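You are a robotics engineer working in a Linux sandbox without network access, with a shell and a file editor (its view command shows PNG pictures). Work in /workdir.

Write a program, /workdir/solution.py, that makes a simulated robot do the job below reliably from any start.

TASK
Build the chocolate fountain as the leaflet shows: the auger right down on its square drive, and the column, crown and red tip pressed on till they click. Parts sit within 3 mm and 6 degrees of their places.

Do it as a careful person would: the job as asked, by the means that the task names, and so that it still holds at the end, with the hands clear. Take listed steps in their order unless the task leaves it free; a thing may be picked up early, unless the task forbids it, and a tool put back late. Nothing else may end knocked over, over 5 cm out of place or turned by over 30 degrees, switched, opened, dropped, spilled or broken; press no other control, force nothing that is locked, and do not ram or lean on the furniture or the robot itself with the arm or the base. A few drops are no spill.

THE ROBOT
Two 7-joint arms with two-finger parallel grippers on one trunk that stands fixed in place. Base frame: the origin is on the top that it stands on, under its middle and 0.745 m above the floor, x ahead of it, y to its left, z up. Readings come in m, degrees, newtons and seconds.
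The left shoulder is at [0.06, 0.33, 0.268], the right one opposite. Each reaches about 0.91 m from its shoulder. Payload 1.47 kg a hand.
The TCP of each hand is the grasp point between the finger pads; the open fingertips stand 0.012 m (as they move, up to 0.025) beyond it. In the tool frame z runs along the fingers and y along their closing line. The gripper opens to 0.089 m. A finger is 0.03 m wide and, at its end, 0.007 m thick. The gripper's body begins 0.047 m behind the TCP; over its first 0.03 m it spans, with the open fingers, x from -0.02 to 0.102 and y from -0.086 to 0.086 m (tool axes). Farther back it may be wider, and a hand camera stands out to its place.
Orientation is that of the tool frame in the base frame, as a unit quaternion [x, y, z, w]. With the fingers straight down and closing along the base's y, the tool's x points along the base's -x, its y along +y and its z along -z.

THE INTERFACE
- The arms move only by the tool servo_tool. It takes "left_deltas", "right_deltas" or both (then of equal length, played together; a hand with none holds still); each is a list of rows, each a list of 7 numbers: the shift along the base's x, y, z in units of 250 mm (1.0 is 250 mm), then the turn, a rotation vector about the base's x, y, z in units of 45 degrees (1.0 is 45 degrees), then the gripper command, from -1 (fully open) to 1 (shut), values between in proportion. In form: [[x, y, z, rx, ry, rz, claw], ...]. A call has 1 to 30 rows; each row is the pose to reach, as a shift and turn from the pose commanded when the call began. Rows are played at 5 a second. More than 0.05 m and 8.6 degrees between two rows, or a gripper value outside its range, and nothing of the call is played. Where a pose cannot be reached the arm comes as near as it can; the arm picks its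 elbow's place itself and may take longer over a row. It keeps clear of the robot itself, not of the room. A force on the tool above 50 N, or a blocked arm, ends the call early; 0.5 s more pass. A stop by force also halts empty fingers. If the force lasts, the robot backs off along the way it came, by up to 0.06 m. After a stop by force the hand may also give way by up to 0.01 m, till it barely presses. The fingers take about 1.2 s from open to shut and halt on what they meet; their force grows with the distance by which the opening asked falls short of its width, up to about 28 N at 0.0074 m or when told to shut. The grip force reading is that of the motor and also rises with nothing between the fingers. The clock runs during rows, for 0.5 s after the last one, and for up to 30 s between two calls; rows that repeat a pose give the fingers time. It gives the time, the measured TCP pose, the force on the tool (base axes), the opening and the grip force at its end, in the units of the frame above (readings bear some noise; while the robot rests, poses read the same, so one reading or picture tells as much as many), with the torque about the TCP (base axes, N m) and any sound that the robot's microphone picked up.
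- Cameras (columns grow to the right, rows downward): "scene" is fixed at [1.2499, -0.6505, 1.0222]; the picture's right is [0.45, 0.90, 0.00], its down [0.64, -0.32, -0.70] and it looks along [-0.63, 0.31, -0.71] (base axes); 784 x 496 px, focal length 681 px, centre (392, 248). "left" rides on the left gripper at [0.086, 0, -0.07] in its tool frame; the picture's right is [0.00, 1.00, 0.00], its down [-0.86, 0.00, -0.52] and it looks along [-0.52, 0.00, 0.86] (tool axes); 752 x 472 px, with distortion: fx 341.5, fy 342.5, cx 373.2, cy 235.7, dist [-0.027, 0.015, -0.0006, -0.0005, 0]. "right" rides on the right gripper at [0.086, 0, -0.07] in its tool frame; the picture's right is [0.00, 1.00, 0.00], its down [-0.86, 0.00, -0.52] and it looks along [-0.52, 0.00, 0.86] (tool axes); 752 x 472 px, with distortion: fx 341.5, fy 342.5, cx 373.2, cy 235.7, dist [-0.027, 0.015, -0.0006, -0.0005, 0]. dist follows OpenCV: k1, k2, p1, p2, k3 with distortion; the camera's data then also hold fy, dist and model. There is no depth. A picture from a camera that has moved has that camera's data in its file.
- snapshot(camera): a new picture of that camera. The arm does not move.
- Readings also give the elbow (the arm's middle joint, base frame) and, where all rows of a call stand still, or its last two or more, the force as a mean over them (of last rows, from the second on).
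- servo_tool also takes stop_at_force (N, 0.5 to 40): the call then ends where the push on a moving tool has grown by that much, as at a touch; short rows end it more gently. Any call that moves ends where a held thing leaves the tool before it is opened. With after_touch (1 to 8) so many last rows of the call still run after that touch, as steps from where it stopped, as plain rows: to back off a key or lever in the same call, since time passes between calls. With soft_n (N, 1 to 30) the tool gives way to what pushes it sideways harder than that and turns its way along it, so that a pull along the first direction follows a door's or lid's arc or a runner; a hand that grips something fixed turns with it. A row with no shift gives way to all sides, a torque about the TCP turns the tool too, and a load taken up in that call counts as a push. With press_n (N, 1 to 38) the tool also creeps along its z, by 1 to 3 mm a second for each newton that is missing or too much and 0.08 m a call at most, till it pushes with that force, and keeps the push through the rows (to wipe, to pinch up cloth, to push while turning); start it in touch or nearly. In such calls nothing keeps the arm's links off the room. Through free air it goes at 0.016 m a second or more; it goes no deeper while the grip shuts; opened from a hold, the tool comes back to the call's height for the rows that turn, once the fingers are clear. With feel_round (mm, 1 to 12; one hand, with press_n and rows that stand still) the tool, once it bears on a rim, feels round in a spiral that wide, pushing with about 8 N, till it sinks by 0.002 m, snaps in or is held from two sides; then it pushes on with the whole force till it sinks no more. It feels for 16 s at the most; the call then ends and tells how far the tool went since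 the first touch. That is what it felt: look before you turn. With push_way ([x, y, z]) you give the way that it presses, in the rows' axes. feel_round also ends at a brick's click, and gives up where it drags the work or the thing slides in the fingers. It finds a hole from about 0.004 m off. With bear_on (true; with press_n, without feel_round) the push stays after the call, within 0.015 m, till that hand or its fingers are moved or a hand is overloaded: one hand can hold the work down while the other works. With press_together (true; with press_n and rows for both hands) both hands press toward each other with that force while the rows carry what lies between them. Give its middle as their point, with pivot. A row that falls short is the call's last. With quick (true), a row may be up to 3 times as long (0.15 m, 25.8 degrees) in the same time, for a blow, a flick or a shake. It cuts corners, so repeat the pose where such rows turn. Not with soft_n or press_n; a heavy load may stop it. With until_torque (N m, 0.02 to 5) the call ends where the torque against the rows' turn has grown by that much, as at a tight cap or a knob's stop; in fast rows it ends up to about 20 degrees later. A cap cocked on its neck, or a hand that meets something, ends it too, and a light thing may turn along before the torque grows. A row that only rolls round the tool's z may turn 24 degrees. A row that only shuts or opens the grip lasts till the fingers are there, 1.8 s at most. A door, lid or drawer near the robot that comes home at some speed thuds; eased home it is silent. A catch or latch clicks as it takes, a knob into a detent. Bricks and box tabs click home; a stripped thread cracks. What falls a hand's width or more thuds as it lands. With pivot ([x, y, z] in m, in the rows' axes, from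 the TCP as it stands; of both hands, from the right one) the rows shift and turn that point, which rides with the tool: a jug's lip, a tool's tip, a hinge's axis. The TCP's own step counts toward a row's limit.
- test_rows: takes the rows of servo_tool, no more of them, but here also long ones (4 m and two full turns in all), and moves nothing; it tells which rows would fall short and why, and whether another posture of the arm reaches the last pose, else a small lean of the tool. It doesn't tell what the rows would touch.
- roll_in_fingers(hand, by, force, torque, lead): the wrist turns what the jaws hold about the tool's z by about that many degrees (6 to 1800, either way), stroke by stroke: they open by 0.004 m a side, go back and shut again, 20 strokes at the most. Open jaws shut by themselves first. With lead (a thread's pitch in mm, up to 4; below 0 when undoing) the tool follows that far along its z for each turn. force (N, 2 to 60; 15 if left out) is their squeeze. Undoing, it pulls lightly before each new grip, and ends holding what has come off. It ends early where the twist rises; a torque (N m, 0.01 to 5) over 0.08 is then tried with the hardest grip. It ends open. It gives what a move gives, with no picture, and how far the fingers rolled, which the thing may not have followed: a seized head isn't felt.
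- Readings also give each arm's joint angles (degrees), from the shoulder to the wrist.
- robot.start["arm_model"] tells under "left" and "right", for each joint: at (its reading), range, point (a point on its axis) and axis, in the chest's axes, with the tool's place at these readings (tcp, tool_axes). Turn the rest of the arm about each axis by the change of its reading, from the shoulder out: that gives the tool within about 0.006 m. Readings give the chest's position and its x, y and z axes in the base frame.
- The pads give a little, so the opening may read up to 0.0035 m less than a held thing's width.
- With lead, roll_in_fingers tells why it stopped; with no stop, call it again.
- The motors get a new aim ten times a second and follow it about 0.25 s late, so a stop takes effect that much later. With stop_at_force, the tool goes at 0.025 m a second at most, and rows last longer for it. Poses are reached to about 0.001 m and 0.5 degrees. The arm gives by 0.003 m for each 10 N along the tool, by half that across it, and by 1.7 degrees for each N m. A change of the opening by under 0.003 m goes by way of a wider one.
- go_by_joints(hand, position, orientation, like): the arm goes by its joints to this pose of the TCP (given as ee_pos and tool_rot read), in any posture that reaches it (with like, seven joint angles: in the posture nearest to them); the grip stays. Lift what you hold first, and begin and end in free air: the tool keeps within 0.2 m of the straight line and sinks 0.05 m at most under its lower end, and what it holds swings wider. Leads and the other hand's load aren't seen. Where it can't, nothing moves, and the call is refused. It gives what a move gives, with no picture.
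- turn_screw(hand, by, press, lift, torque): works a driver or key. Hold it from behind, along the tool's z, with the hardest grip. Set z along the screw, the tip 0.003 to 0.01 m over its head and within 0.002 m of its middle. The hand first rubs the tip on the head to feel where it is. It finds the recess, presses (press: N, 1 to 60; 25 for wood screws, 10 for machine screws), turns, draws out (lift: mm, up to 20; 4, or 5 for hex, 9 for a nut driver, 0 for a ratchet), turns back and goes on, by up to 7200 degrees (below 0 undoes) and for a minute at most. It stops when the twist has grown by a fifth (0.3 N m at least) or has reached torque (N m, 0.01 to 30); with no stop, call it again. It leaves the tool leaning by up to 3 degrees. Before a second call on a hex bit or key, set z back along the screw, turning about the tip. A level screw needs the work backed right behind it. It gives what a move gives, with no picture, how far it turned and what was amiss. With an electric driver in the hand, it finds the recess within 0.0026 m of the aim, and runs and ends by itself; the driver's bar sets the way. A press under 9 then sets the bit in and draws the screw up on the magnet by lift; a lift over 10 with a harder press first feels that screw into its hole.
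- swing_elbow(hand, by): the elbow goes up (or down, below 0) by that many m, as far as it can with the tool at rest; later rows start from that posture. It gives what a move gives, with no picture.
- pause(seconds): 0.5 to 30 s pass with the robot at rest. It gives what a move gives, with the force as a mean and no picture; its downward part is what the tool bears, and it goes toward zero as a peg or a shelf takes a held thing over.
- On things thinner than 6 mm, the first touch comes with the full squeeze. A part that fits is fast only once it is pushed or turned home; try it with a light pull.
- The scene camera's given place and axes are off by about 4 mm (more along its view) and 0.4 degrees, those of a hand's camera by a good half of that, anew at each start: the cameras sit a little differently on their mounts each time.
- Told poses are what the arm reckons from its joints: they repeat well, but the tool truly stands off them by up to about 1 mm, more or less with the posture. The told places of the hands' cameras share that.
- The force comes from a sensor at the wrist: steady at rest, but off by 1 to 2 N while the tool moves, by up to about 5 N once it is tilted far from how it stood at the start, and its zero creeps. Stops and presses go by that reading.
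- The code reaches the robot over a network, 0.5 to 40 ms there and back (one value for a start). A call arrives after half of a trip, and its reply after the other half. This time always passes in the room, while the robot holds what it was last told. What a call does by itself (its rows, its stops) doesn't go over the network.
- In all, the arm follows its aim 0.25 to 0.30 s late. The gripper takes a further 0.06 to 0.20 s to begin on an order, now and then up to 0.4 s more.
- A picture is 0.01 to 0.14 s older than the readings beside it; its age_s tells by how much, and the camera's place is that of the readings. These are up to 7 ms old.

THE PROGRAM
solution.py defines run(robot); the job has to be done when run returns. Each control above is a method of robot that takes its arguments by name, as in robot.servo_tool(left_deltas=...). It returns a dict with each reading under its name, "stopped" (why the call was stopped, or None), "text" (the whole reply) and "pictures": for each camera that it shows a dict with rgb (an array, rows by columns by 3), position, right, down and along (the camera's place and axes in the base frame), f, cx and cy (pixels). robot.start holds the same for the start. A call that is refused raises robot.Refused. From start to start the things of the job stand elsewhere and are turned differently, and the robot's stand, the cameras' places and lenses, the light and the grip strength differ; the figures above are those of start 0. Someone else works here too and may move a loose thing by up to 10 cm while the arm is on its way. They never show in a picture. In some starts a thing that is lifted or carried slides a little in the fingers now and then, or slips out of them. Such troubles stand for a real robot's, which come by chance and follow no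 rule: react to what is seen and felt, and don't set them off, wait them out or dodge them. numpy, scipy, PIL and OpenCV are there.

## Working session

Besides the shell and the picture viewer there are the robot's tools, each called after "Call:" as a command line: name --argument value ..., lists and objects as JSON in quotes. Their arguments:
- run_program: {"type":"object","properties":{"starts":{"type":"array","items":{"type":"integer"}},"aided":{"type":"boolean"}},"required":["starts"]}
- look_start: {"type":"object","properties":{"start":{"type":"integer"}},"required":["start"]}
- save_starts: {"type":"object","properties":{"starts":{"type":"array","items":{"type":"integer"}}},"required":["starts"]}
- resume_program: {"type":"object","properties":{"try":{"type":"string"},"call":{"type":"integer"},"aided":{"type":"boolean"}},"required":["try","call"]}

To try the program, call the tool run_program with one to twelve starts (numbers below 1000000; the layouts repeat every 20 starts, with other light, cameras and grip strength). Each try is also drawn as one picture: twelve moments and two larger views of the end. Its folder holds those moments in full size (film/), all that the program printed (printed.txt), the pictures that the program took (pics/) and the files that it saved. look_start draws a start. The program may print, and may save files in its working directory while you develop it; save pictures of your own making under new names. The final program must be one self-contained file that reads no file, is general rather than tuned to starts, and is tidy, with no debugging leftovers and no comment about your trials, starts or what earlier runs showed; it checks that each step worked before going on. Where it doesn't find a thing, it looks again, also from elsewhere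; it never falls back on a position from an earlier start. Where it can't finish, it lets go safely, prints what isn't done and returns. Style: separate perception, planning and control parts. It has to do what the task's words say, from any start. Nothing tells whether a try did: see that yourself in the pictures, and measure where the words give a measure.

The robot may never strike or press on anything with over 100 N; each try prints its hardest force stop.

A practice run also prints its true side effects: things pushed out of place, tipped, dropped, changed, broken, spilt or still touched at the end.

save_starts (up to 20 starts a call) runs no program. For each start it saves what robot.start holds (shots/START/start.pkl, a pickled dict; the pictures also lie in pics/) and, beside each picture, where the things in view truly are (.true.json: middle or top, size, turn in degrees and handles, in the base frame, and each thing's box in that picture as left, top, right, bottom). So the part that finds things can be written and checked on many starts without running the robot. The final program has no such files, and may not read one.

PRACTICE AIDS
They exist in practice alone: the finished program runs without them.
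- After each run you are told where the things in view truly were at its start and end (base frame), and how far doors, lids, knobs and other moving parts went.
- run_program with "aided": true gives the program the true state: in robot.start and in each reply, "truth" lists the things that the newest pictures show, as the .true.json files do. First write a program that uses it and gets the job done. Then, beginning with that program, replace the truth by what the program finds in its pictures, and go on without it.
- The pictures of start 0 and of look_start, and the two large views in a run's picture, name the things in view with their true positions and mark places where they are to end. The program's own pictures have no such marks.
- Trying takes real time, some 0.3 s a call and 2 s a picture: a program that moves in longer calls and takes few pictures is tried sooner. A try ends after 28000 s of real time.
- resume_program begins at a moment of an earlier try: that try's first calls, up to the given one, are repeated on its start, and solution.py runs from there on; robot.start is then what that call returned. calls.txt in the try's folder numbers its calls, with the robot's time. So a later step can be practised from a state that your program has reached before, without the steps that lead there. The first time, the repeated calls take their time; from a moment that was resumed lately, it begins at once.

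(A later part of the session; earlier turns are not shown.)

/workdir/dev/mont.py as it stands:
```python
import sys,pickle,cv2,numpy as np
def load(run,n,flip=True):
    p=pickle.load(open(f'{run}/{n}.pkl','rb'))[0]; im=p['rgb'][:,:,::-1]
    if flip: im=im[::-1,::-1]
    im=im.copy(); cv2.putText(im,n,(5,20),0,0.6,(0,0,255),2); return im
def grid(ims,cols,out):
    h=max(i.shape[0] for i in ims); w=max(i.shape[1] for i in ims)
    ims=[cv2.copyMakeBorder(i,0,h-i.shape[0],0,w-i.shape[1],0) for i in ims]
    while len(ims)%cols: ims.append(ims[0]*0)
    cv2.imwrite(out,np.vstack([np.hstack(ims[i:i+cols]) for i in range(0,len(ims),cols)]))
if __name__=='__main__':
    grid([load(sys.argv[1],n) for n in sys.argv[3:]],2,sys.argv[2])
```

Call:
run_program --starts '[300,301,302,303,304,305,306,307,308,309]' --aided false

```text
start 300: the program ran to its end; ended at 374 s after 210 calls; force stops 0; side effects: none; picture: runs/021_start300/film.png
truly, at the start (base frame, m): white auger middle [0.72, -0.085, 0.099], turned 0.0 degrees; brown spacer middle [0.199, -0.093, 0.019], turned 35.0 degrees; large fountain tier middle [0.38, -0.1, 0.023], turned 0.0 degrees; brown spacer middle [0.172, -0.174, 0.016], turned 14.0 degrees; medium fountain tier middle [0.605, -0.089, 0.023], turned -80.0 degrees; brown spacer middle [0.767, -0.156, 0.019], turned -120.0 degrees; small fountain tier middle [0.181, -0.29, 0.023], turned -130.0 degrees; fountain column middle [0.262, -0.316, 0.091], turned -94.0 degrees; copper crown middle [0.645, -0.305, 0.019], turned 0.0 degrees; red auger tip middle [0.663, -0.248, 0.02], turned 118.0 degrees; chocolate fountain leaflet middle [0.51, 0.127, 0.133], turned 1.0 degrees; chocolate fountain base middle [0.49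, -0.255, 0.052], turned 0.0 degrees; blue party board middle [0.49, -0.195, 0.028], turned 0.0 degrees
truly, at the end (base frame, m): white auger middle [0.49, -0.255, 0.153], turned -6.0 degrees; large fountain tier middle [0.491, -0.255, 0.115], turned 31.0 degrees; medium fountain tier middle [0.491, -0.255, 0.159], turned -91.0 degrees; brown spacer middle [0.49, -0.255, 0.181], turned -119.0 degrees; small fountain tier middle [0.491, -0.255, 0.203], turned -104.0 degrees; fountain column middle [0.49, -0.255, 0.145], turned -94.0 degrees; copper crown middle [0.49, -0.255, 0.227], turned -1.0 degrees; red auger tip middle [0.49, -0.255, 0.242], turned 117.0 degrees; chocolate fountain base middle [0.49, -0.255, 0.052], turned 0.0 degrees; chocolate fountain leaflet middle [0.51, 0.127, 0.133], turned 1.0 degrees; blue party board middle [0.49, -0.195, 0.028], turned 0.0 degrees
The fountain is built.

start 301: the program ran to its end; ended at 442 s after 239 calls; force stops 0; side effects: none; picture: runs/021_start301/film.png
truly, at the start (base frame, m): white auger middle [0.82, -0.085, 0.099], turned 0.0 degrees; brown spacer middle [0.311, -0.26, 0.019], turned -165.0 degrees; large fountain tier middle [0.48, -0.1, 0.023], turned 0.0 degrees; brown spacer middle [0.347, -0.172, 0.019], turned 64.0 degrees; medium fountain tier middle [0.702, -0.091, 0.023], turned 74.0 degrees; brown spacer middle [0.731, -0.375, 0.009], turned 118.0 degrees; small fountain tier middle [0.308, -0.018, 0.019], turned 173.0 degrees; fountain column middle [0.37, -0.38, 0.081], turned -67.0 degrees; copper crown middle [0.732, -0.213, 0.019], turned -22.0 degrees; red auger tip middle [0.605, -0.107, 0.02], turned 41.0 degrees; chocolate fountain base middle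 [0.59, -0.255, 0.052], turned 0.0 degrees; blue party board middle [0.59, -0.195, 0.028], turned 0.0 degrees
truly, at the end (base frame, m): white auger middle [0.59, -0.255, 0.153], turned 83.0 degrees; brown spacer middle [0.59, -0.256, 0.093], turned -180.0 degrees; large fountain tier middle [0.591, -0.255, 0.115], turned 0.0 degrees; brown spacer middle [0.59, -0.255, 0.181], turned 94.0 degrees; medium fountain tier middle [0.59, -0.255, 0.159], turned 44.0 degrees; small fountain tier middle [0.59, -0.256, 0.203], turned 92.0 degrees; fountain column middle [0.59, -0.255, 0.145], turned -66.0 degrees; copper crown middle [0.59, -0.255, 0.227], turned 9.0 degrees; red auger tip middle [0.59, -0.255, 0.242], turned 42.0 degrees; chocolate fountain base middle [0.59, -0.255, 0.052], turned 0.0 degrees
The fountain is built.

start 302: the program ran to its end; ended at 437 s after 240 calls; force stops 0; side effects: none; picture: runs/021_start302/film.png
truly, at the start (base frame, m): white auger middle [0.82, -0.085, 0.099], turned 0.0 degrees; brown spacer middle [0.356, -0.374, 0.009], turned -144.0 degrees; large fountain tier middle [0.48, -0.1, 0.023], turned 0.0 degrees; brown spacer middle [0.338, -0.194, 0.019], turned -169.0 degrees; medium fountain tier middle [0.68, -0.095, 0.023], turned 0.0 degrees; brown spacer middle [0.878, -0.187, 0.019], turned 9.0 degrees; small fountain tier middle [0.294, -0.083, 0.023], turned 70.0 degrees; fountain column middle [0.459, -0.366, 0.081], turned 64.0 degrees; copper crown middle [0.75, -0.355, 0.018], turned 50.0 degrees; red auger tip middle [0.718, -0.211, 0.02], turned -108.0 degrees; chocolate fountain leaflet middle [0.639, 0.08, 0.133], turned 1.0 degrees; chocolate fountain base middle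 [0.59, -0.255, 0.052], turned 0.0 degrees; blue party board middle [0.59, -0.195, 0.028], turned 0.0 degrees
truly, at the end (base frame, m): white auger middle [0.59, -0.255, 0.153], turned 86.0 degrees; large fountain tier middle [0.59, -0.255, 0.115], turned -15.0 degrees; medium fountain tier middle [0.59, -0.254, 0.159], turned -30.0 degrees; brown spacer middle [0.59, -0.255, 0.181], turned -66.0 degrees; small fountain tier middle [0.59, -0.256, 0.203], turned -4.0 degrees; fountain column middle [0.59, -0.255, 0.145], turned 63.0 degrees; copper crown middle [0.59, -0.255, 0.227], turned 54.0 degrees; red auger tip middle [0.59, -0.255, 0.242], turned -108.0 degrees; chocolate fountain base middle [0.59, -0.255, 0.052], turned 0.0 degrees
The fountain is built.

start 303: the program ran to its end; ended at 377 s after 210 calls; force stops 0; side effects: none; picture: runs/021_start303/film.png
truly, at the start (base frame, m): white auger middle [0.77, -0.085, 0.099], turned 0.0 degrees; large fountain tier middle [0.43, -0.1, 0.023], turned 0.0 degrees; brown spacer middle [0.33, -0.273, 0.019], turned -80.0 degrees; medium fountain tier middle [0.674, -0.083, 0.023], turned 118.0 degrees; brown spacer middle [0.836, -0.265, 0.019], turned 125.0 degrees; small fountain tier middle [0.302, -0.124, 0.023], turned 173.0 degrees; fountain column middle [0.407, -0.338, 0.091], turned 71.0 degrees; copper crown middle [0.684, -0.254, 0.019], turned -14.0 degrees; red auger tip middle [0.695, -0.177, 0.02], turned -86.0 degrees; chocolate fountain base middle [0.54, -0.255, 0.052], turned 0.0 degrees; chocolate fountain leaflet middle [0.576, 0.123, 0.133], turned -2.0 degrees; blue party board middle [0.54, -0.195, 0.028], turned 0.0 degrees
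truly, at the end (base frame, m): white auger middle [0.54, -0.256, 0.153], turned -1.0 degrees; large fountain tier middle [0.54, -0.256, 0.115], turned 60.0 degrees; brown spacer middle [0.541, -0.255, 0.093], turned -81.0 degrees; medium fountain tier middle [0.54, -0.255, 0.159], turned 103.0 degrees; brown spacer middle [0.541, -0.255, 0.181], turned 139.0 degrees; small fountain tier middle [0.54, -0.255, 0.203], turned 163.0 degrees; fountain column middle [0.54, -0.255, 0.145], turned 72.0 degrees; copper crown middle [0.54, -0.255, 0.227], turned -14.0 degrees; red auger tip middle [0.54, -0.256, 0.242], turned -87.0 degrees; chocolate fountain base middle [0.54, -0.255, 0.052], turned 0.0 degrees
The fountain is built.

start 304: the program ran to its end; ended at 628 s after 347 calls; force stops 0; side effects: none; picture: runs/021_start304/film.png
truly, at the start (base frame, m): white auger middle [0.72, -0.085, 0.099], turned 0.0 degrees; brown spacer middle [0.157, -0.1, 0.009], turned -157.0 degrees; large fountain tier middle [0.38, -0.1, 0.023], turned 0.0 degrees; brown spacer middle [0.175, -0.196, 0.018], turned 115.0 degrees; medium fountain tier middle [0.644, -0.086, 0.023], turned -1.0 degrees; brown spacer middle [0.768, -0.122, 0.019], turned 169.0 degrees; small fountain tier middle [0.32, -0.216, 0.023], turned 84.0 degrees; fountain column middle [0.216, -0.287, 0.091], turned -62.0 degrees; copper crown middle [0.631, -0.294, 0.019], turned 106.0 degrees; red auger tip middle [0.684, -0.163, 0.02], turned 33.0 degrees; chocolate fountain leaflet middle [0.47, 0.112, 0.133], turned 1.0 degrees; blue party board middle [0.49, -0.195, 0.028], turned 0.0 degrees; chocolate fountain base middle [0.49, -0.255, 0.052], turned 0.0 degrees
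truly, at the end (base frame, m): white auger middle [0.49, -0.255, 0.153], turned 1.0 degrees; brown spacer middle [0.49, -0.254, 0.181], turned 166.0 degrees; large fountain tier middle [0.49, -0.255, 0.115], turned 31.0 degrees; medium fountain tier middle [0.49, -0.254, 0.159], turned -30.0 degrees; brown spacer middle [0.49, -0.255, 0.137], turned 169.0 degrees; small fountain tier middle [0.49, -0.255, 0.203], turned 88.0 degrees; fountain column middle [0.49, -0.255, 0.145], turned -62.0 degrees; copper crown middle [0.49, -0.255, 0.227], turned 106.0 degrees; red auger tip middle [0.498, -0.266, 0.239], turned 24.0 degrees; chocolate fountain base middle [0.49, -0.255, 0.052], turned 0.0 degrees; chocolate fountain leaflet middle [0.47, 0.112, 0.133], turned 1.0 degrees; blue party board middle [0.49, -0.195, 0.028], turned 0.0 degrees
Looking again: the spacer is not where it was.
Looking again: the red tip is not in the fingers.
The fountain is built.

start 305: the program ran to its end; ended at 448 s after 248 calls; force stops 0; side effects: none; picture: runs/021_start305/film.png
truly, at the start (base frame, m): white auger middle [0.82, -0.085, 0.099], turned 0.0 degrees; brown spacer middle [0.587, -0.047, 0.019], turned 122.0 degrees; large fountain tier middle [0.48, -0.1, 0.023], turned 0.0 degrees; brown spacer middle [0.361, -0.37, 0.014], turned 88.0 degrees; medium fountain tier middle [0.68, -0.095, 0.023], turned 0.0 degrees; brown spacer middle [0.885, -0.137, 0.019], turned -64.0 degrees; small fountain tier middle [0.303, -0.139, 0.023], turned 68.0 degrees; fountain column middle [0.346, -0.261, 0.091], turned -73.0 degrees; copper crown middle [0.737, -0.37, 0.014], turned -121.0 degrees; red auger tip middle [0.769, -0.241, 0.02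], turned -129.0 degrees; chocolate fountain leaflet middle [0.607, 0.103, 0.133], turned 0.0 degrees; chocolate fountain base middle [0.59, -0.255, 0.052], turned 0.0 degrees; blue party board middle [0.59, -0.195, 0.028], turned 0.0 degrees
truly, at the end (base frame, m): white auger middle [0.591, -0.255, 0.153], turned 89.0 degrees; brown spacer middle [0.59, -0.255, 0.137], turned 77.0 degrees; large fountain tier middle [0.591, -0.255, 0.115], turned -15.0 degrees; medium fountain tier middle [0.591, -0.255, 0.159], turned -30.0 degrees; brown spacer middle [0.591, -0.255, 0.181], turned -151.0 degrees; small fountain tier middle [0.591, -0.255, 0.203], turned 69.0 degrees; fountain column middle [0.59, -0.255, 0.145], turned -73.0 degrees; copper crown middle [0.59, -0.255, 0.227], turned -106.0 degrees; red auger tip middle [0.591, -0.255, 0.242], turned -128.0 degrees; chocolate fountain base middle [0.59, -0.255, 0.052], turned 0.0 degrees
The fountain is built.

start 306: the program ran to its end; ended at 466 s after 263 calls; force stops 0; side effects: none; picture: runs/021_start306/film.png
truly, at the start (base frame, m): white auger middle [0.72, -0.085, 0.099], turned 0.0 degrees; brown spacer middle [0.205, -0.003, 0.009], turned 105.0 degrees; large fountain tier middle [0.38, -0.1, 0.023], turned 0.0 degrees; brown spacer middle [0.169, -0.274, 0.016], turned 19.0 degrees; medium fountain tier middle [0.815, -0.107, 0.02], turned -155.0 degrees; brown spacer middle [0.762, -0.23, 0.019], turned -116.0 degrees; small fountain tier middle [0.211, -0.111, 0.023], turned 147.0 degrees; fountain column middle [0.307, -0.259, 0.091], turned -177.0 degrees; copper crown middle [0.688, -0.327, 0.019], turned 57.0 degrees; red auger tip middle [0.609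, -0.154, 0.02], turned 118.0 degrees; chocolate fountain leaflet middle [0.531, 0.116, 0.133], turned 1.0 degrees; chocolate fountain base middle [0.49, -0.255, 0.052], turned 0.0 degrees; blue party board middle [0.49, -0.195, 0.028], turned 0.0 degrees
truly, at the end (base frame, m): white auger middle [0.49, -0.255, 0.153], turned -1.0 degrees; large fountain tier middle [0.49, -0.255, 0.115], turned 45.0 degrees; medium fountain tier middle [0.491, -0.255, 0.159], turned 172.0 degrees; brown spacer middle [0.49, -0.254, 0.137], turned -116.0 degrees; small fountain tier middle [0.491, -0.255, 0.203], turned 165.0 degrees; fountain column middle [0.49, -0.255, 0.145], turned -160.0 degrees; copper crown middle [0.49, -0.255, 0.227], turned 57.0 degrees; red auger tip middle [0.49, -0.255, 0.242], turned 119.0 degrees; chocolate fountain base middle [0.49, -0.255, 0.052], turned 0.0 degrees; blue party board middle [0.49, -0.195, 0.028], turned 0.0 degrees
Looking again: the column is not in the fingers.
Looking again: the medium tier is not in the fingers.
The fountain is built.

start 307: the program ran to its end; ended at 434 s after 241 calls; force stops 0; side effects: none; picture: runs/021_start307/film.png
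truly, at the start (base frame, m): white auger middle [0.72, -0.085, 0.099], turned 0.0 degrees; brown spacer middle [0.357, -0.289, 0.019], turned 175.0 degrees; large fountain tier middle [0.38, -0.1, 0.023], turned 0.0 degrees; brown spacer middle [0.152, -0.122, 0.009], turned 85.0 degrees; medium fountain tier middle [0.781, -0.291, 0.023], turned -108.0 degrees; brown spacer middle [0.81, -0.163, 0.016], turned -92.0 degrees; small fountain tier middle [0.252, -0.125, 0.023], turned 174.0 degrees; fountain column middle [0.311, -0.235, 0.091], turned -174.0 degrees; copper crown middle [0.645, -0.305, 0.019], turned 0.0 degrees; red auger tip middle [0.678, -0.13, 0.02], turned 45.0 degrees; chocolate fountain leaflet middle [0.511, 0.141, 0.133], turned 4.0 degrees; chocolate fountain base middle [0.49, -0.255, 0.052], turned 0.0 degrees; blue party board middle [0.49, -0.195, 0.028], turned 0.0 degrees
truly, at the end (base frame, m): white auger middle [0.49, -0.255, 0.153], turned 0.0 degrees; brown spacer middle [0.49, -0.255, 0.181], turned 175.0 degrees; large fountain tier middle [0.49, -0.254, 0.115], turned 0.0 degrees; medium fountain tier middle [0.49, -0.255, 0.159], turned -108.0 degrees; brown spacer middle [0.49, -0.255, 0.093], turned -166.0 degrees; small fountain tier middle [0.49, -0.254, 0.203], turned 158.0 degrees; fountain column middle [0.49, -0.255, 0.145], turned -174.0 degrees; copper crown middle [0.49, -0.255, 0.227], turned 0.0 degrees; red auger tip middle [0.49, -0.255, 0.242], turned 44.0 degrees; chocolate fountain base middle [0.49, -0.255, 0.052], turned 0.0 degrees; chocolate fountain leaflet middle [0.511, 0.141, 0.133], turned 4.0 degrees; blue party board middle [0.49, -0.195, 0.028], turned 0.0 degrees
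The fountain is built.

start 308: the program ran to its end; ended at 401 s after 227 calls; force stops 0; side effects: none; picture: runs/021_start308/film.png
truly, at the start (base frame, m): white auger middle [0.72, -0.085, 0.099], turned 0.0 degrees; brown spacer middle [0.22, -0.234, 0.019], turned 33.0 degrees; large fountain tier middle [0.38, -0.1, 0.023], turned 0.0 degrees; brown spacer middle [0.324, -0.37, 0.014], turned -34.0 degrees; medium fountain tier middle [0.587, -0.065, 0.023], turned 175.0 degrees; brown spacer middle [0.766, -0.153, 0.019], turned -49.0 degrees; small fountain tier middle [0.18, -0.024, 0.019], turned -23.0 degrees; fountain column middle [0.205, -0.31, 0.091], turned 165.0 degrees; copper crown middle [0.648, -0.346, 0.019], turned 121.0 degrees; red auger tip middle [0.671, -0.145, 0.02], turned -119.0 degrees; chocolate fountain leaflet middle [0.576, 0.107, 0.133], turned 2.0 degrees; blue party board middle [0.49, -0.195, 0.028], turned 0.0 degrees; chocolate fountain base middle [0.49, -0.255, 0.052], turned 0.0 degrees
truly, at the end (base frame, m): white auger middle [0.489, -0.256, 0.153], turned -1.0 degrees; large fountain tier middle [0.49, -0.255, 0.115], turned 45.0 degrees; medium fountain tier middle [0.49, -0.255, 0.159], turned 131.0 degrees; small fountain tier middle [0.491, -0.255, 0.203], turned -43.0 degrees; fountain column middle [0.49, -0.255, 0.145], turned 165.0 degrees; copper crown middle [0.49, -0.255, 0.227], turned 121.0 degrees; red auger tip middle [0.49, -0.256, 0.242], turned -118.0 degrees; chocolate fountain base middle [0.49, -0.255, 0.052], turned 0.0 degrees; blue party board middle [0.49, -0.195, 0.028], turned 0.0 degrees
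Looking again: the small tier is not where it was.
The fountain is built.

start 309: the program ran to its end; ended at 478 s after 222 calls; force stops 0; side effects: choc column on the floor; picture: runs/021_start309/film.png
truly, at the start (base frame, m): white auger middle [0.82, -0.085, 0.099], turned 0.0 degrees; brown spacer middle [0.294, -0.165, 0.019], turned -81.0 degrees; large fountain tier middle [0.48, -0.1, 0.023], turned 0.0 degrees; brown spacer middle [0.452, -0.318, 0.019], turned -65.0 degrees; medium fountain tier middle [0.68, -0.095, 0.023], turned 0.0 degrees; brown spacer middle [0.862, -0.21, 0.019], turned 28.0 degrees; small fountain tier middle [0.313, -0.025, 0.02], turned -111.0 degrees; fountain column middle [0.388, -0.332, 0.091], turned -40.0 degrees; copper crown middle [0.774, -0.278, 0.019], turned -18.0 degrees; red auger tip middle [0.706, -0.209, 0.02], turned -75.0 degrees; chocolate fountain base middle [0.59, -0.255, 0.052], turned 0.0 degrees; blue party board middle [0.59, -0.195, 0.028], turned 0.0 degrees; chocolate fountain leaflet middle [0.705, 0.12, 0.133], turned -5.0 degrees
truly, at the end (base frame, m): white auger middle [0.82, -0.085, 0.099], turned 0.0 degrees; brown spacer middle [0.294, -0.165, 0.019], turned -81.0 degrees; large fountain tier middle [0.48, -0.1, 0.023], turned 0.0 degrees; brown spacer middle [0.452, -0.318, 0.019], turned -65.0 degrees; medium fountain tier middle [0.68, -0.095, 0.023], turned 0.0 degrees; brown spacer middle [0.429, -0.224, 0.019], turned -91.0 degrees; small fountain tier middle [0.313, -0.025, 0.02], turned -111.0 degrees; fountain column middle [0.773, -0.528, -0.73], turned 28.0 degrees; copper crown middle [0.774, -0.278, 0.019], turned -18.0 degrees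; red auger tip middle [0.354, -0.225, 0.02], turned -75.0 degrees; chocolate fountain base middle [0.59, -0.255, 0.052], turned 0.0 degrees
Looking again: the spacer is not in the fingers.
Looking again: the column is not in the fingers.
Looking again: no column is to be seen within reach.
Looking again: no column is to be seen within reach.
Looking again: no column is to be seen within reach.
Not finished: no column is to be seen within reach. Still to be put on: column, auger, spacer, large tier, spacer, medium tier, spacer, small tier, crown, red tip.
```

View /workdir/runs/021_start304/film.png

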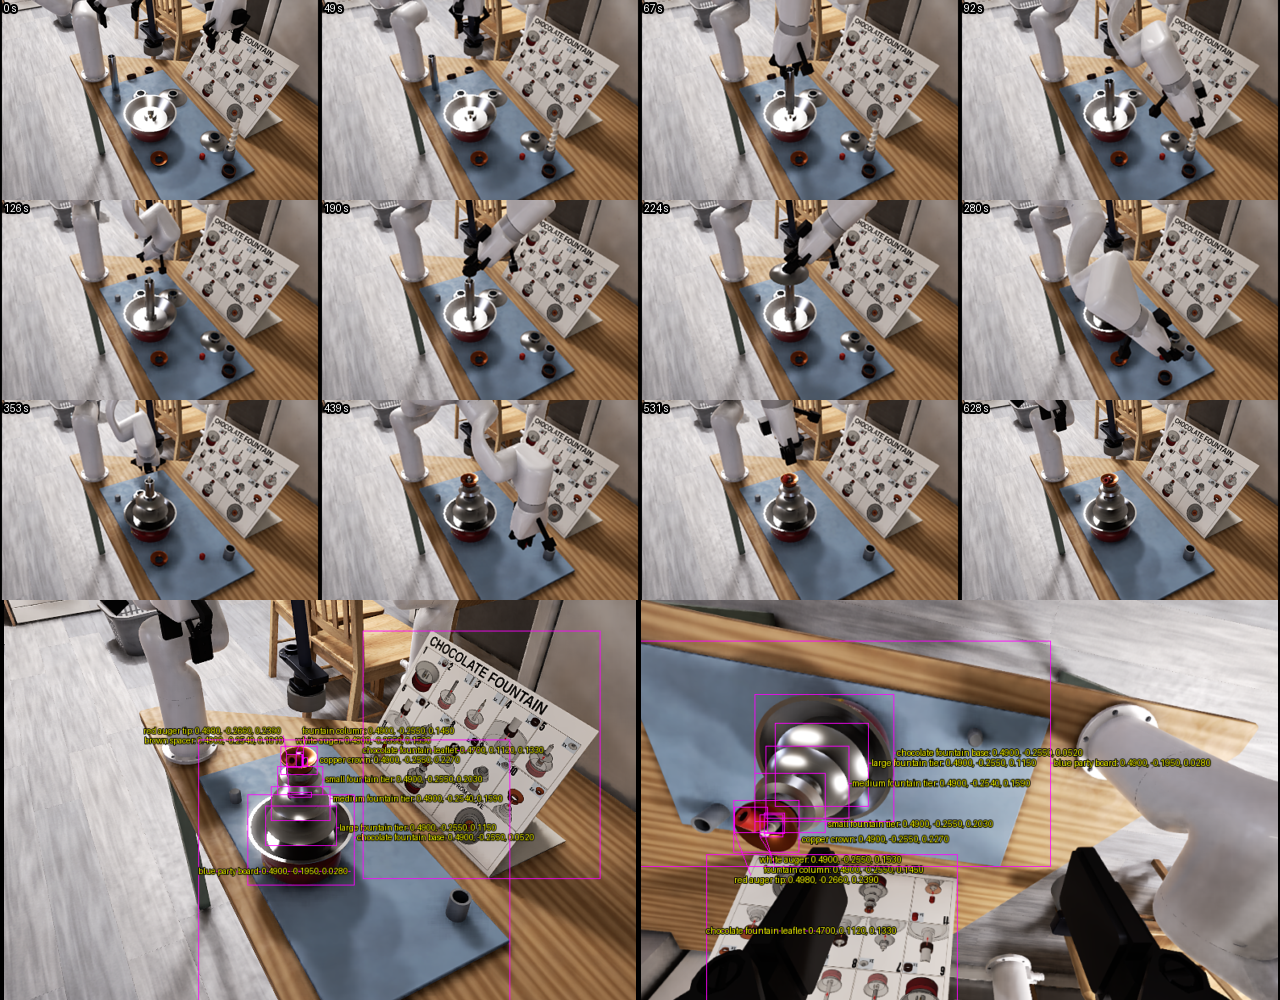

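```bash
cd /workdir; ls runs/021_start304 runs/021_start304/pics | head -80; tail -75 runs/021_start304/calls.txt | cut -c1-220
```

```text
runs/021_start304:
calls.txt
film
film.png
pics
printed.txt
solution.py

runs/021_start304/pics:
000_left.json
000_left.png
000_right.json
000_right.png
000_scene.json
000_scene.png
004_right.json
004_right.png
010_right.json
010_right.png
012_right.json
012_right.png
016_right.json
016_right.png
018_right.json
018_right.png
027_right.json
027_right.png
030_right.json
030_right.png
037_right.json
037_right.png
043_right.json
043_right.png
052_right.json
052_right.png
056_right.json
056_right.png
063_right.json
063_right.png
077_right.json
077_right.png
080_right.json
080_right.png
084_right.json
084_right.png
091_right.json
091_right.png
094_right.json
094_right.png
097_right.json
097_right.png
099_right.json
099_right.png
102_right.json
102_right.png
105_right.json
105_right.png
111_right.json
111_right.png
119_right.json
119_right.png
123_right.json
123_right.png
127_right.json
127_right.png
135_right.json
135_right.png
142_right.json
142_right.png
150_right.json
150_right.png
154_right.json
154_right.png
159_right.json
159_right.png
176_right.json
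176_right.png
179_right.json
179_right.png
183_right.json
273 489.4 s servo_tool
274 490.7 s servo_tool
275 491.9 s servo_tool
276 492.9 s swing_elbow
277 494.1 s servo_tool
278 495.4 s servo_tool
279 496.6 s servo_tool
280 497.6 s swing_elbow
281 498.8 s servo_tool
282 499.9 s servo_tool
283 500.0 s snapshot
284 501.2 s servo_tool
285 504.1 s servo_tool
286 505.4 s swing_elbow
287 506.4 s servo_tool
288 506.4 s snapshot
289 531.2 s servo_tool
290 531.3 s snapshot
291 532.4 s servo_tool
292 535.5 s servo_tool
293 535.6 s snapshot
294 536.6 s servo_tool
295 538.0 s servo_tool
296 539.6 s servo_tool
297 542.0 s servo_tool
298 543.1 s swing_elbow
299 543.1 s snapshot
300 545.9 s servo_tool
301 547.7 s servo_tool
302 549.2 s servo_tool
303 551.1 s servo_tool
304 553.3 s servo_tool
305 554.3 s servo_tool
306 554.4 s snapshot
307 557.1 s servo_tool
308 558.8 s servo_tool
309 560.2 s servo_tool
310 562.1 s servo_tool
311 564.3 s servo_tool
312 565.3 s servo_tool
313 565.3 s snapshot
314 568.0 s servo_tool
315 569.7 s servo_tool
316 571.2 s servo_tool
317 573.1 s servo_tool
318 575.4 s servo_tool
319 576.3 s servo_tool
320 576.4 s snapshot
321 579.0 s servo_tool
322 580.5 s servo_tool
323 581.9 s servo_tool
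324 583.9 s servo_tool
325 586.1 s servo_tool
326 587.1 s servo_tool
327 587.1 s snapshot
328 590.1 s servo_tool
329 591.1 s servo_tool
330 593.1 s servo_tool
331 595.3 s servo_tool
332 596.3 s servo_tool
333 597.3 s servo_tool
334 598.5 s servo_tool
335 598.5 s snapshot
336 599.6 s servo_tool
337 603.8 s servo_tool
338 604.6 s servo_tool
339 608.5 s servo_tool
340 610.5 s servo_tool
341 612.5 s servo_tool
342 613.7 s servo_tool
343 615.3 s servo_tool
344 616.1 s servo_tool
345 620.1 s servo_tool
346 621.3 s servo_tool
347 628.1 s servo_tool
```

View /workdir/runs/021_start309/film.png

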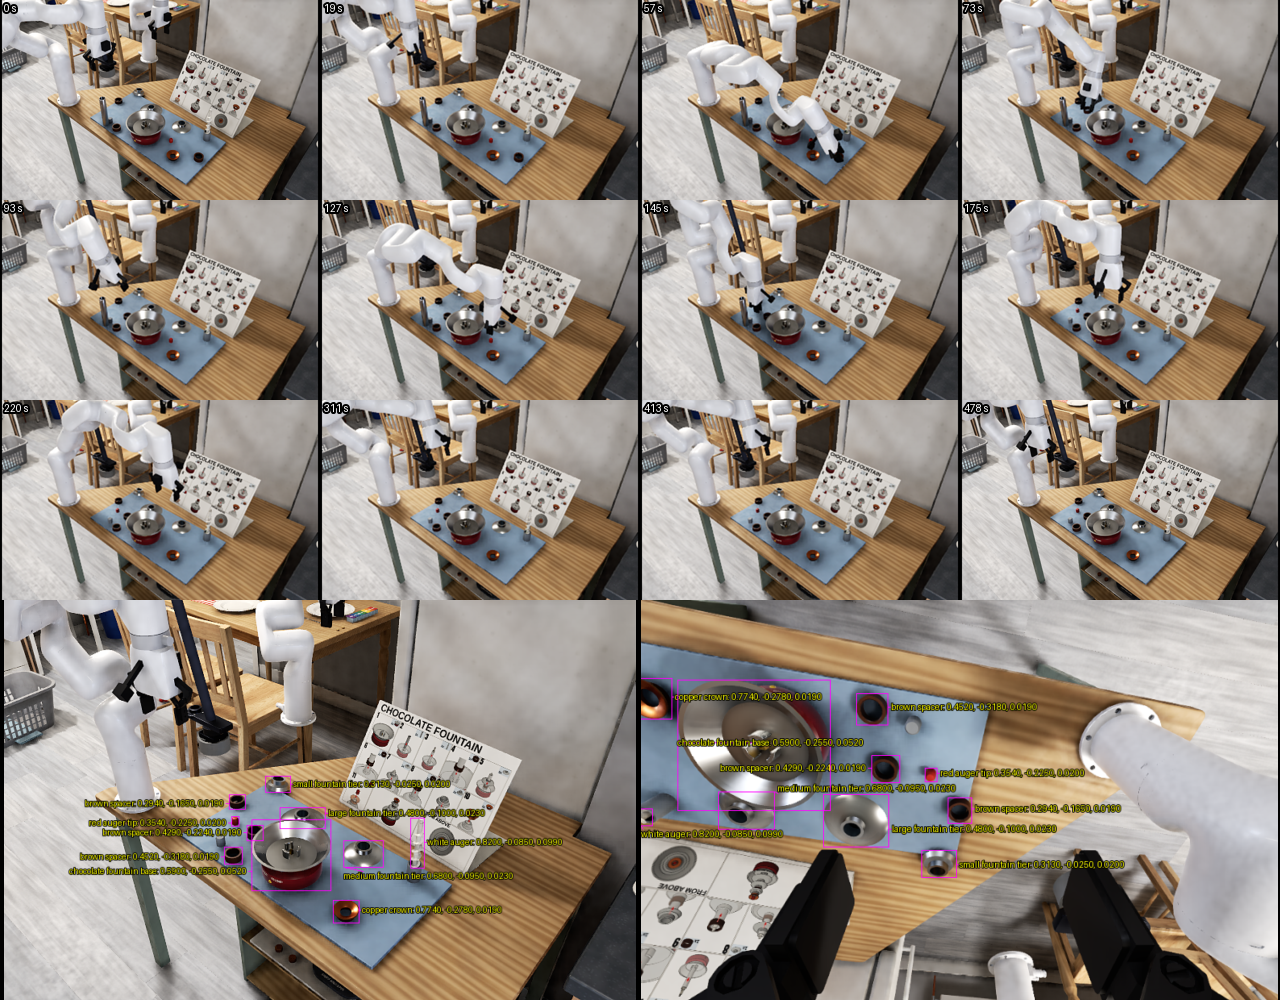

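```bash
cd /workdir; ls runs/021_start304/pics/*.png | sed 's/.*\///' | tr '\n' ' '; echo; sed -n 235,273p runs/021_start304/calls.txt | tr '\n' ';'; echo; ls runs/021_start309/pics/*.png | sed 's/.*\///' | tr '\n' ' '; echo; sed -n 70,125p runs/021_start309/calls.txt | tr '\n' ';'; cat dev/u.py; cat dev/hooks.py
```

```text
000_left.png 000_right.png 000_scene.png 004_right.png 010_right.png 012_right.png 016_right.png 018_right.png 027_right.png 030_right.png 037_right.png 043_right.png 052_right.png 056_right.png 063_right.png 077_right.png 080_right.png 084_right.png 091_right.png 094_right.png 097_right.png 099_right.png 102_right.png 105_right.png 111_right.png 119_right.png 123_right.png 127_right.png 135_right.png 142_right.png 150_right.png 154_right.png 159_right.png 176_right.png 179_right.png 183_right.png 190_right.png 195_right.png 198_right.png 202_right.png 209_right.png 212_right.png 216_right.png 220_right.png 227_right.png 231_right.png 234_right.png 238_right.png 246_right.png 251_right.png 254_right.png 259_right.png 264_right.png 268_right.png 271_right.png 279_right.png 283_right.png 285_right.png 288_right.png 290_right.png 295_right.png 299_right.png 303_right.png 319_right.png 324_right.png 327_right.png 330_right.png 336_right.png 343_right.png 351_right.png 358_right.png 365_right.png 374_right.png 
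235 429.9 s snapshot;236 431.7 s servo_tool;237 434.9 s servo_tool;238 434.9 s snapshot;239 436.0 s servo_tool;240 437.4 s servo_tool;241 438.7 s servo_tool;242 441.8 s servo_tool;243 443.0 s servo_tool;244 446.0 s servo_tool;245 446.0 s snapshot;246 448.4 s servo_tool;247 449.6 s servo_tool;248 450.7 s servo_tool;249 450.8 s snapshot;250 453.2 s servo_tool;251 453.2 s snapshot;252 455.0 s servo_tool;253 456.2 s servo_tool;254 456.2 s snapshot;255 459.4 s servo_tool;256 459.4 s snapshot;257 472.2 s servo_tool;258 473.3 s servo_tool;259 474.3 s servo_tool;260 474.3 s snapshot;261 475.5 s servo_tool;262 478.1 s servo_tool;263 479.4 s swing_elbow;264 479.5 s snapshot;265 481.3 s servo_tool;266 482.5 s servo_tool;267 483.5 s servo_tool;268 483.5 s snapshot;269 484.8 s servo_tool;270 486.0 s servo_tool;271 487.2 s servo_tool;272 488.2 s swing_elbow;273 489.4 s servo_tool;
000_left.png 000_right.png 000_scene.png 004_right.png 010_right.png 012_right.png 016_right.png 018_right.png 027_right.png 030_right.png 046_right.png 054_right.png 058_right.png 061_right.png 067_right.png 069_right.png 077_right.png 081_right.png 087_right.png 095_right.png 098_right.png 106_right.png 111_right.png 113_right.png 117_right.png 120_right.png 125_right.png 129_right.png 134_right.png 151_right.png 156_right.png 159_right.png 163_right.png 165_right.png 168_right.png 170_right.png 175_right.png 180_right.png 184_right.png 198_right.png 203_right.png 206_right.png 211_right.png 213_right.png 216_right.png 218_right.png 223_right.png 227_right.png 231_right.png 246_right.png 251_right.png 
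70 141.2 s servo_tool;71 141.2 s snapshot;72 142.4 s servo_tool;73 145.5 s servo_tool;74 147.0 s servo_tool;75 148.3 s servo_tool;76 156.5 s servo_tool;77 156.5 s snapshot;78 157.5 s servo_tool;79 160.7 s servo_tool;80 160.7 s snapshot;81 162.2 s servo_tool;82 163.5 s servo_tool;83 165.4 s servo_tool;84 166.8 s servo_tool;85 168.4 s servo_tool;86 171.5 s servo_tool;87 171.5 s snapshot;88 173.9 s servo_tool;89 175.1 s servo_tool;90 176.2 s servo_tool;91 176.2 s snapshot;92 178.6 s servo_tool;93 178.6 s snapshot;94 180.6 s servo_tool;95 181.7 s servo_tool;96 182.9 s swing_elbow;97 182.9 s snapshot;98 185.5 s servo_tool;99 185.5 s snapshot;100 208.5 s servo_tool;101 209.6 s servo_tool;102 210.6 s servo_tool;103 210.6 s snapshot;104 211.9 s servo_tool;105 214.4 s servo_tool;106 215.7 s swing_elbow;107 215.7 s snapshot;108 217.5 s servo_tool;109 218.6 s servo_tool;110 219.6 s servo_tool;111 219.6 s snapshot;112 220.8 s servo_tool;113 221.9 s servo_tool;114 223.1 s servo_tool;115 224.1 s swing_elbow;116 225.3 s servo_tool;117 226.4 s servo_tool;118 227.6 s servo_tool;119 228.7 s servo_tool;120 230.0 s servo_tool;121 231.2 s swing_elbow;122 232.3 s servo_tool;123 233.3 s swing_elbow;124 234.5 s servo_tool;125 235.6 s servo_tool;import sys,pickle,glob,time,json,types
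sys.path.insert(0,'/workdir/dev')
from mont import grid
def src(): return ''.join(open(f).read() for f in sorted(glob.glob('/workdir/src/*.py')))
open('/workdir/tmp/fount.py','w').write(src()); sys.path.insert(0,'/workdir/tmp')
import fount
from fount import *
np.set_printoptions(precision=2,suppress=True,linewidth=200)
CAMAX=np.array([[0,1,0],[-0.856,0,-0.517],[-0.517,0,0.856]]).T
def mkview(pic,w,mount):
    A=np.array([pic[k] for k in('right','down','along')]).T; R=Rotation.from_matrix(A@CAMAX.T).as_matrix()
    return View(pic,Pose(np.array(pic['position'])-R@CAMERA,R),w,mount)
def old(run,n,w,mount): return mkview(pickle.load(open(f'/workdir/runs/{run}/{n}.pkl','rb'))[0],w,mount)
def draw(v,things,crop=None,size=None,mask=False,others=True,label=None):
    im=(255*(v.rgb[...,::-1]/255)**0.8).astype(np.uint8).copy()
    if mask: im[cv2.morphologyEx(v.fingers.astype(np.uint8),cv2.MORPH_GRADIENT,np.ones((2,2)))>0]=(255,0,255)
    P=[contour(t,v,[o for o in things if o is not t] if others else ())[1] for t in things]
    lo=np.zeros(2,int); hi=v.size; f=1
    if crop is not None:
        t=crop; A=v.project(t.middle+np.array([[a*t.shape.radius,b*t.shape.radius,c*t.shape.height/2] for a in(-1,1) for b in(-1,1) for c in(-1,1)])@np.array([*across(t.axis),t.axis]))
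        c=(A.min(0)+A.max(0))/2; h=min((A.max(0)-A.min(0)).max()/2+6,300); lo=(c-h).astype(int); hi=lo+int(2*h); f=size/int(2*h)
        im=cv2.warpAffine(im,np.array([[f,0,(0.5-lo[0])*f-0.5],[0,f,(0.5-lo[1])*f-0.5]]),(size,size),flags=cv2.INTER_CUBIC)
    for p in P:
        for q in ((p-lo+0.5)*f-0.5).clip(-99,9999): cv2.circle(im,(int(q[0]*16),int(q[1]*16)),14,(0,255,0),-1,cv2.LINE_AA,4)
    im=im[::-1,::-1].copy()
    if label: cv2.putText(im,label,(4,16),0,0.5,(0,0,255),1)
    return im
NAMES={'white auger':AUGER,'brown spacer':SPACER,'large fountain tier':LARGE_TIER,'medium fountain tier':MEDIUM_TIER,'small fountain tier':SMALL_TIER,'fountain column':COLUMN,'copper crown':CROWN,'red auger tip':TIP,'chocolate fountain base':BASE}
def survey(n):
    d=pickle.load(open(f'/workdir/data/survey_{n}.pkl','rb')); m=Mount()
    views=[mkview(v[0],OPEN,m) for v in d['views']]; T={}
    for tl in [d['start']['truth'],d['scene'][1]]+[v[2] for v in d['views']]:
        for t in tl: T[(t['name'],round(t['centre'][0],2),round(t['centre'][1],2))]=t
    return views,m,list(T.values())
def true_thing(t):
    s=NAMES[t['name']]; return Thing(s,np.array(t['centre'])-UP*s.height/2)
ALL=sorted(int(f.split('_')[-1][:-4]) for f in glob.glob('/workdir/data/survey_*.pkl'))
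def layout(n):
    T={}
    for f in glob.glob(f'/workdir/shots/{n}/pics/*.true.json'):
        for t in json.load(open(f))['things']: T[(t['name'],round(t['centre'][0],2),round(t['centre'][1],2))]=t
    T=list(T.values()); b=true_thing([t for t in T if t['name']=='chocolate fountain base'][0]); c=b.foot[:2]+[0,0.06]
    B=Board(c,0,(0.62,0.31)); lf=([t for t in T if 'leaflet' in t['name']] or [dict(centre=[0.6,0.12,0],yaw=0)])[0]
    low=np.array([0,-0.55]); P=ground_grid(low,(1.15,0.2),0.002); L=(P[...,:2]-lf['centre'][:2])@np.array([level(lf['yaw'])[:2],level(lf['yaw']+90)[:2]]).T
    S=Leaflet((np.array(lf['centre'])-0.0965*level(lf['yaw']+90))[:2],lf['yaw']); loose=[]
    for t in T:
        if t['name'] in NAMES and NAMES[t['name']] is not BASE:
            s=NAMES[t['name']]; m=np.array(t['centre']); ax=UP.copy()
            if t['tilt']>2: ax=B.beyond(m)[1]*np.sin(np.radians(t['tilt']))+UP*np.cos(np.radians(t['tilt']))
            th=Thing(s,m-ax*s.height/2,ax)
            if t['tilt']>2: th=Thing(s,th.foot*[1,1,0]+UP*s.foot_radius*np.sin(np.radians(t['tilt'])),ax)
            loose.append(th)
    return World(B,S,b,0,tuple(loose),(Thing(CUP,np.r_[c+[.23,.11],.01]),Thing(PEG,np.r_[c+[-.2,-.11],.01])))
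SH={s.name:s for s in (BASE,COLUMN,AUGER,SPACER,LARGE_TIER,MEDIUM_TIER,SMALL_TIER,CROWN,TIP,CUP,PEG)}
def vload(run,n,mount=None):
    d=pickle.load(open(f'/workdir/runs/{run}/v{n:03d}.pkl','rb'))
    if mount is None: mount=Mount(); mount.error=d['mount'].copy()
    v=View(dict(d['pic'],rgb=cv2.imdecode(d['jpg'],1)),Pose(d['at'],d['axes']),d['w'],mount)
    d['things']=[Thing(SH[a],b,c) for a,b,c in d['things']]
    d['held']=d['held'] and Thing(SH[d['held'][0]],*d['held'][1:])
    d['true']=[true_thing(t) for t in d['truth'] or [] if t['name'] in NAMES and t['tilt']==0 and t['name']!='white auger' and t['foot_top_z'][0]<0.012]
    return v,d
def nviews(run): return len(glob.glob(f'/workdir/runs/{run}/v*.pkl'))
def world_of(run,n):
    v,d=vload(run,n); L=layout(int(run.split('start')[1])%20); T=d['things']; k=1+d['done']
    return replace(L,base=T[0],done=d['done'],loose=tuple(t for t in T[k:] if t.shape in HOLDS),fixed=tuple(t for t in T[k:] if t.shape not in HOLDS)),d
def profile(world,poses,roll,points):
    comfort, room = leeways(poses,roll).min(1),world.arm_room(poses); swept = carried(points, poses)
    clear = np.minimum(world.distance(swept, world.things), world.board.above(swept)).min(1)
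    print(' comfort',comfort.astype(int),'\n room',(room*1e3).astype(int),'\n clear',(clear*1e3).astype(int))


# ---------------------------------------------------------------- dev hooks (not in the final file)
import time as _time, pickle as _pickle, traceback as _tb, sys as _sys
np.set_printoptions(precision=1, suppress=True, linewidth=250)
_L = open('log.txt', 'w'); _S = dict(t=0, n=0, calls=0, truth=None, w0=_time.time(), job=None)
_NM = {'white auger': AUGER, 'brown spacer': SPACER, 'large fountain tier': LARGE_TIER, 'medium fountain tier': MEDIUM_TIER, 'small fountain tier': SMALL_TIER,
       'fountain column': COLUMN, 'copper crown': CROWN, 'red auger tip': TIP, 'chocolate fountain base': BASE}
def _log(*a):
    print('%5.1f #%d' % (_S['t'], _S['calls']), *a, file=_L, flush=True)
def _th(t):
    if t is None: return 'None'
    s = '%s@%s t%.1f s%.2f' % (t.shape.name, t.foot * 1e3, t.tilt, t.support)
    tr = [x for x in (_S['truth'] or []) if _NM.get(x['name']) is t.shape]
    if tr:
        x = min(tr, key=lambda x: length(t.middle - x['centre'])); s += ' err%s tt%d' % ((t.middle - x['centre']) * 1e3, x['tilt'])
    return s
def _caller(k=2):
    f = _sys._getframe(k); out = []
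    while f and len(out) < 3:
        if not f.f_code.co_name.startswith(('_', '<')) and f.f_code.co_name not in ('play', 'act', 'build', 'run'): out.append(f.f_code.co_name)
        f = f.f_back
    return '<'.join(out)
_note = Arm.note
def _n(self, r):
    _note(self, r)
    if r is self.robot.start: return
    _S['t'] = r['time_s']; _S['calls'] += 1; j = _S['job']
    h = ' foot%s' % (j.held.outward(self.pose).foot * 1e3) if j and j.held else ''
    _log(_caller(), self.pose.at * 1e3, attitude_angles(self.pose.axes), 'F', self.force, 'w%.1f' % (self.opening * 1e3), 'q', self.joints.astype(int).tolist() if 'travel' in _caller() or 'follow' in _caller() else '', h,
         (r['stopped'] or '')[:70], ('HEARD ' + str(r['heard'])) if r.get('heard') else '')
Arm.note = _n
def _look(self):
    r = self.robot.snapshot(camera='right'); _S['calls'] += 1; _S['truth'] = r.get('truth'); _S['n'] += 1
    if 'survey' in _caller(): _S.setdefault('all', {}).update({(x['name'], *np.round(x['centre'], 2)): x for x in r.get('truth') or []}); _S['truth'] = list(_S['all'].values())
    p = r['pictures']['right']
    _pickle.dump(dict(pic={k: v for k, v in p.items() if k != 'rgb'}, at=self.arm.pose.at, axes=self.arm.pose.axes, w=float(self.arm.opening), mount=self.mount.error, truth=r.get('truth'),
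                      jpg=cv2.imencode('.png', p['rgb'])[1], who=_caller(),
                      held=self.held and (self.held.shape.name, self.held.foot, self.held.axis), done=self.world.done,
                      things=[(t.shape.name, t.foot, t.axis) for t in self.world.things]), open('v%03d.pkl' % _S['n'], 'wb'))
    _log('LOOK', _S['n'], _caller())
    return View(p, self.arm.pose, float(self.arm.opening), self.mount)
Job.look = _look
_locate = locate
def locate(belief, views, *a, **k):
    r = _locate(belief, views, *a, **k)
    if len(views) == 1 or 'on_fountain' in _caller(): _log('   locate', _caller(), _th(r), 'moved', (r.middle - belief.thing.middle) * 1e3, '%.1fdeg' % angle_between(r.axis, belief.thing.axis))
    return r
_ff = find_fountain
def find_fountain(*a):
    r = _ff(*a); _log('   fountain', _th(a[0][0].shifted(r[0])), 's%.2f' % r[1]); return r
_fh = find_in_hand
def find_in_hand(held, view, others):
    r = _fh(held, view, others); a, b = held.outward(view.tool), r.outward(view.tool)
    _log('   inhand', _th(b), 'moved', (b.middle - a.middle) * 1e3, '%.1fdeg' % angle_between(a.axis, b.axis)); return r
_fl = find_fallen
def find_fallen(shape, views, world):
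    r = _fl(shape, views, world); _log('   fallen', shape.name, _th(r)); return r
_fo = find_on_fountain
def find_on_fountain(seated, views, others, proof):
    r = _fo(seated, views, others, proof); _log('   on fountain', seated.shape.name, r); return r
_sv = Job.survey
def _survey(self):
    _sv(self); _log('SURVEY mount', self.mount.error[:3] * 1e3, np.degrees(self.mount.error[3:]) * 10, 'done', self.world.done)
    _S['truth'] = list(_S.pop('all', {}).values())
    for t in [self.world.base, *self.world.loose, *self.world.fixed]: _log('   ', _th(t))
Job.survey = _survey
_hv = Job.hover
def _hover(self, ways):
    w = _hv(self, ways); _log('HOVER', _caller(), 'k', [x is w for x in ways].index(True), 'merit %.2f slack %.1f' % (w.merit, w.slack * 1e3)); return w
Job.hover = _hover
_si = Setback.__init__
def _sinit(self, *a): _si(self, *a); _log('SETBACK', *a)
Setback.__init__ = _sinit
_ji = Job.__init__
def _jinit(self, robot): _S['job'] = self; _ji(self, robot)
Job.__init__ = _jinit
_run = run
def run(robot):
    try: _run(robot)
    except Exception: _log(_tb.format_exc()); print(_tb.format_exc()[-700:])
    print('t', _S['t'], 'wall %d' % (_time.time() - _S['w0']), 'looks', _S['n'])
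import os as _os, re as _re
_START = int((_re.findall(r'start(\d+)', _os.getcwd()) or [0])[-1]); _R = np.random.default_rng(_START); _S['drop'] = False
_play = Arm.play
def _pl(self, poses, **o):
    if _S['drop'] and len(poses) > 3:
        _S['drop'] = False; j = _S['job']; poses = subdivide([self.pose, *poses], 0.047, 8.3)[1:]
        k = int(_R.integers(1, len(poses))) if j.held.shape is not COLUMN else max(len(poses) // 2, 3)
        if k > 24: _play(self, poses[:k - 20]); poses = poses[k - 20:]; k = 20
        poses = poses[:k + 4]; wide = 1 - 2 * (HOLDS[j.held.shape].width + 8 * MM) / OPEN
        rows = [[*((p.at - self.pose.at) / 0.25), *(Rotation.from_matrix(p.axes @ self.pose.axes.T).as_rotvec(degrees=True) / 45), wide if i >= k - 2 else 1] for i, p in enumerate(poses)]
        _log('FORCED DROP', j.held.shape.name, 'near', j.held.outward(poses[min(k, len(poses) - 1)]).foot * 1e3)
        self.note(self.robot.servo_tool(right_deltas=np.array(rows).tolist())); _play(self, [self.pose] * 4); self.set_opening(0)
        return False
    return _play(self, poses, **o)
Arm.play = _pl
def _collect(self):
    self.survey()
    while self.world.done < (0, 1, 3, 5)[_START % 4]: self.act()
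    for shape in (AUGER, COLUMN, TIP, CROWN, SPACER, SPACER, SPACER, SMALL_TIER, MEDIUM_TIER, LARGE_TIER):
        try:
            for _ in range(2):
                th = [t for t in self.world.loose if t.shape is shape]
                if th and not self.held: self.take(th[0], any_grips(self.world, th[0]))
            if not self.held: continue
            top = max(t.foot[2] + t.shape.height for t in self.world.fountain) + 0.014
            ways = placings(self.world, self.held, Thing(shape, np.r_[self.world.base.foot[:2], top]), 0.001, close_by=self.world.fountain)
            _S['drop'] = True; self.hover(ways)
        except Setback:
            _S['drop'] = False
            if self.held: self.let_go()
            if th: self.world = self.world.without(th[0])
            self.come_out()
    _log('COLLECTED')
    for poses in ROUNDS_OF_LOOKS: [self.look() for pose in poses if self.travel(pose, OPEN)]
if 1000 <= _START < 2000: Job.build = _collect
if 2000 <= _START < 3000:
    _K = (_START // 20) % 10; _po = Job.put_on; _S['armed'] = True; _act = Job.act
    def _put_on(self, ways):
        if self.world.done == _K and _S['armed']: _S['armed'] = False; _S['drop'] = True
        _po(self, ways)
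    def _a(self):
        if self.world.done > _K: raise Unfinished('TEST OVER')
        _act(self)
    Job.put_on = _put_on; Job.act = _a
```

```bash
cd /workdir; cat dev/mont.py; python3 - <<'E'
import sys; sys.path.insert(0,'dev')
import cv2,numpy as np
def m(run,ns,out,cols=3,sc=0.56):
    ims=[]
    for n in ns:
        im=cv2.imread(f'runs/{run}/pics/{n:03d}_right.png'); im=cv2.resize(im[::-1,::-1].copy(),None,fx=sc,fy=sc,interpolation=cv2.INTER_AREA); cv2.putText(im,str(n),(4,16),0,0.6,(0,0,255),2); ims.append(im)
    while len(ims)%cols: ims.append(0*ims[0])
    cv2.imwrite(out,np.vstack([np.hstack(ims[i:i+cols]) for i in range(0,len(ims),cols)]))
m('021_start304',[259,264,268,271,279,324,327,330,336,343,365,374],'tmp/m1.png')
m('021_start309',[77,81,87,95,98,106],'tmp/m2.png')
E
```

```text
import sys,pickle,cv2,numpy as np
def load(run,n,flip=True):
    p=pickle.load(open(f'{run}/{n}.pkl','rb'))[0]; im=p['rgb'][:,:,::-1]
    if flip: im=im[::-1,::-1]
    im=im.copy(); cv2.putText(im,n,(5,20),0,0.6,(0,0,255),2); return im
def grid(ims,cols,out):
    h=max(i.shape[0] for i in ims); w=max(i.shape[1] for i in ims)
    ims=[cv2.copyMakeBorder(i,0,h-i.shape[0],0,w-i.shape[1],0) for i in ims]
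    while len(ims)%cols: ims.append(ims[0]*0)
    cv2.imwrite(out,np.vstack([np.hstack(ims[i:i+cols]) for i in range(0,len(ims),cols)]))
if __name__=='__main__':
    grid([load(sys.argv[1],n) for n in sys.argv[3:]],2,sys.argv[2])
```

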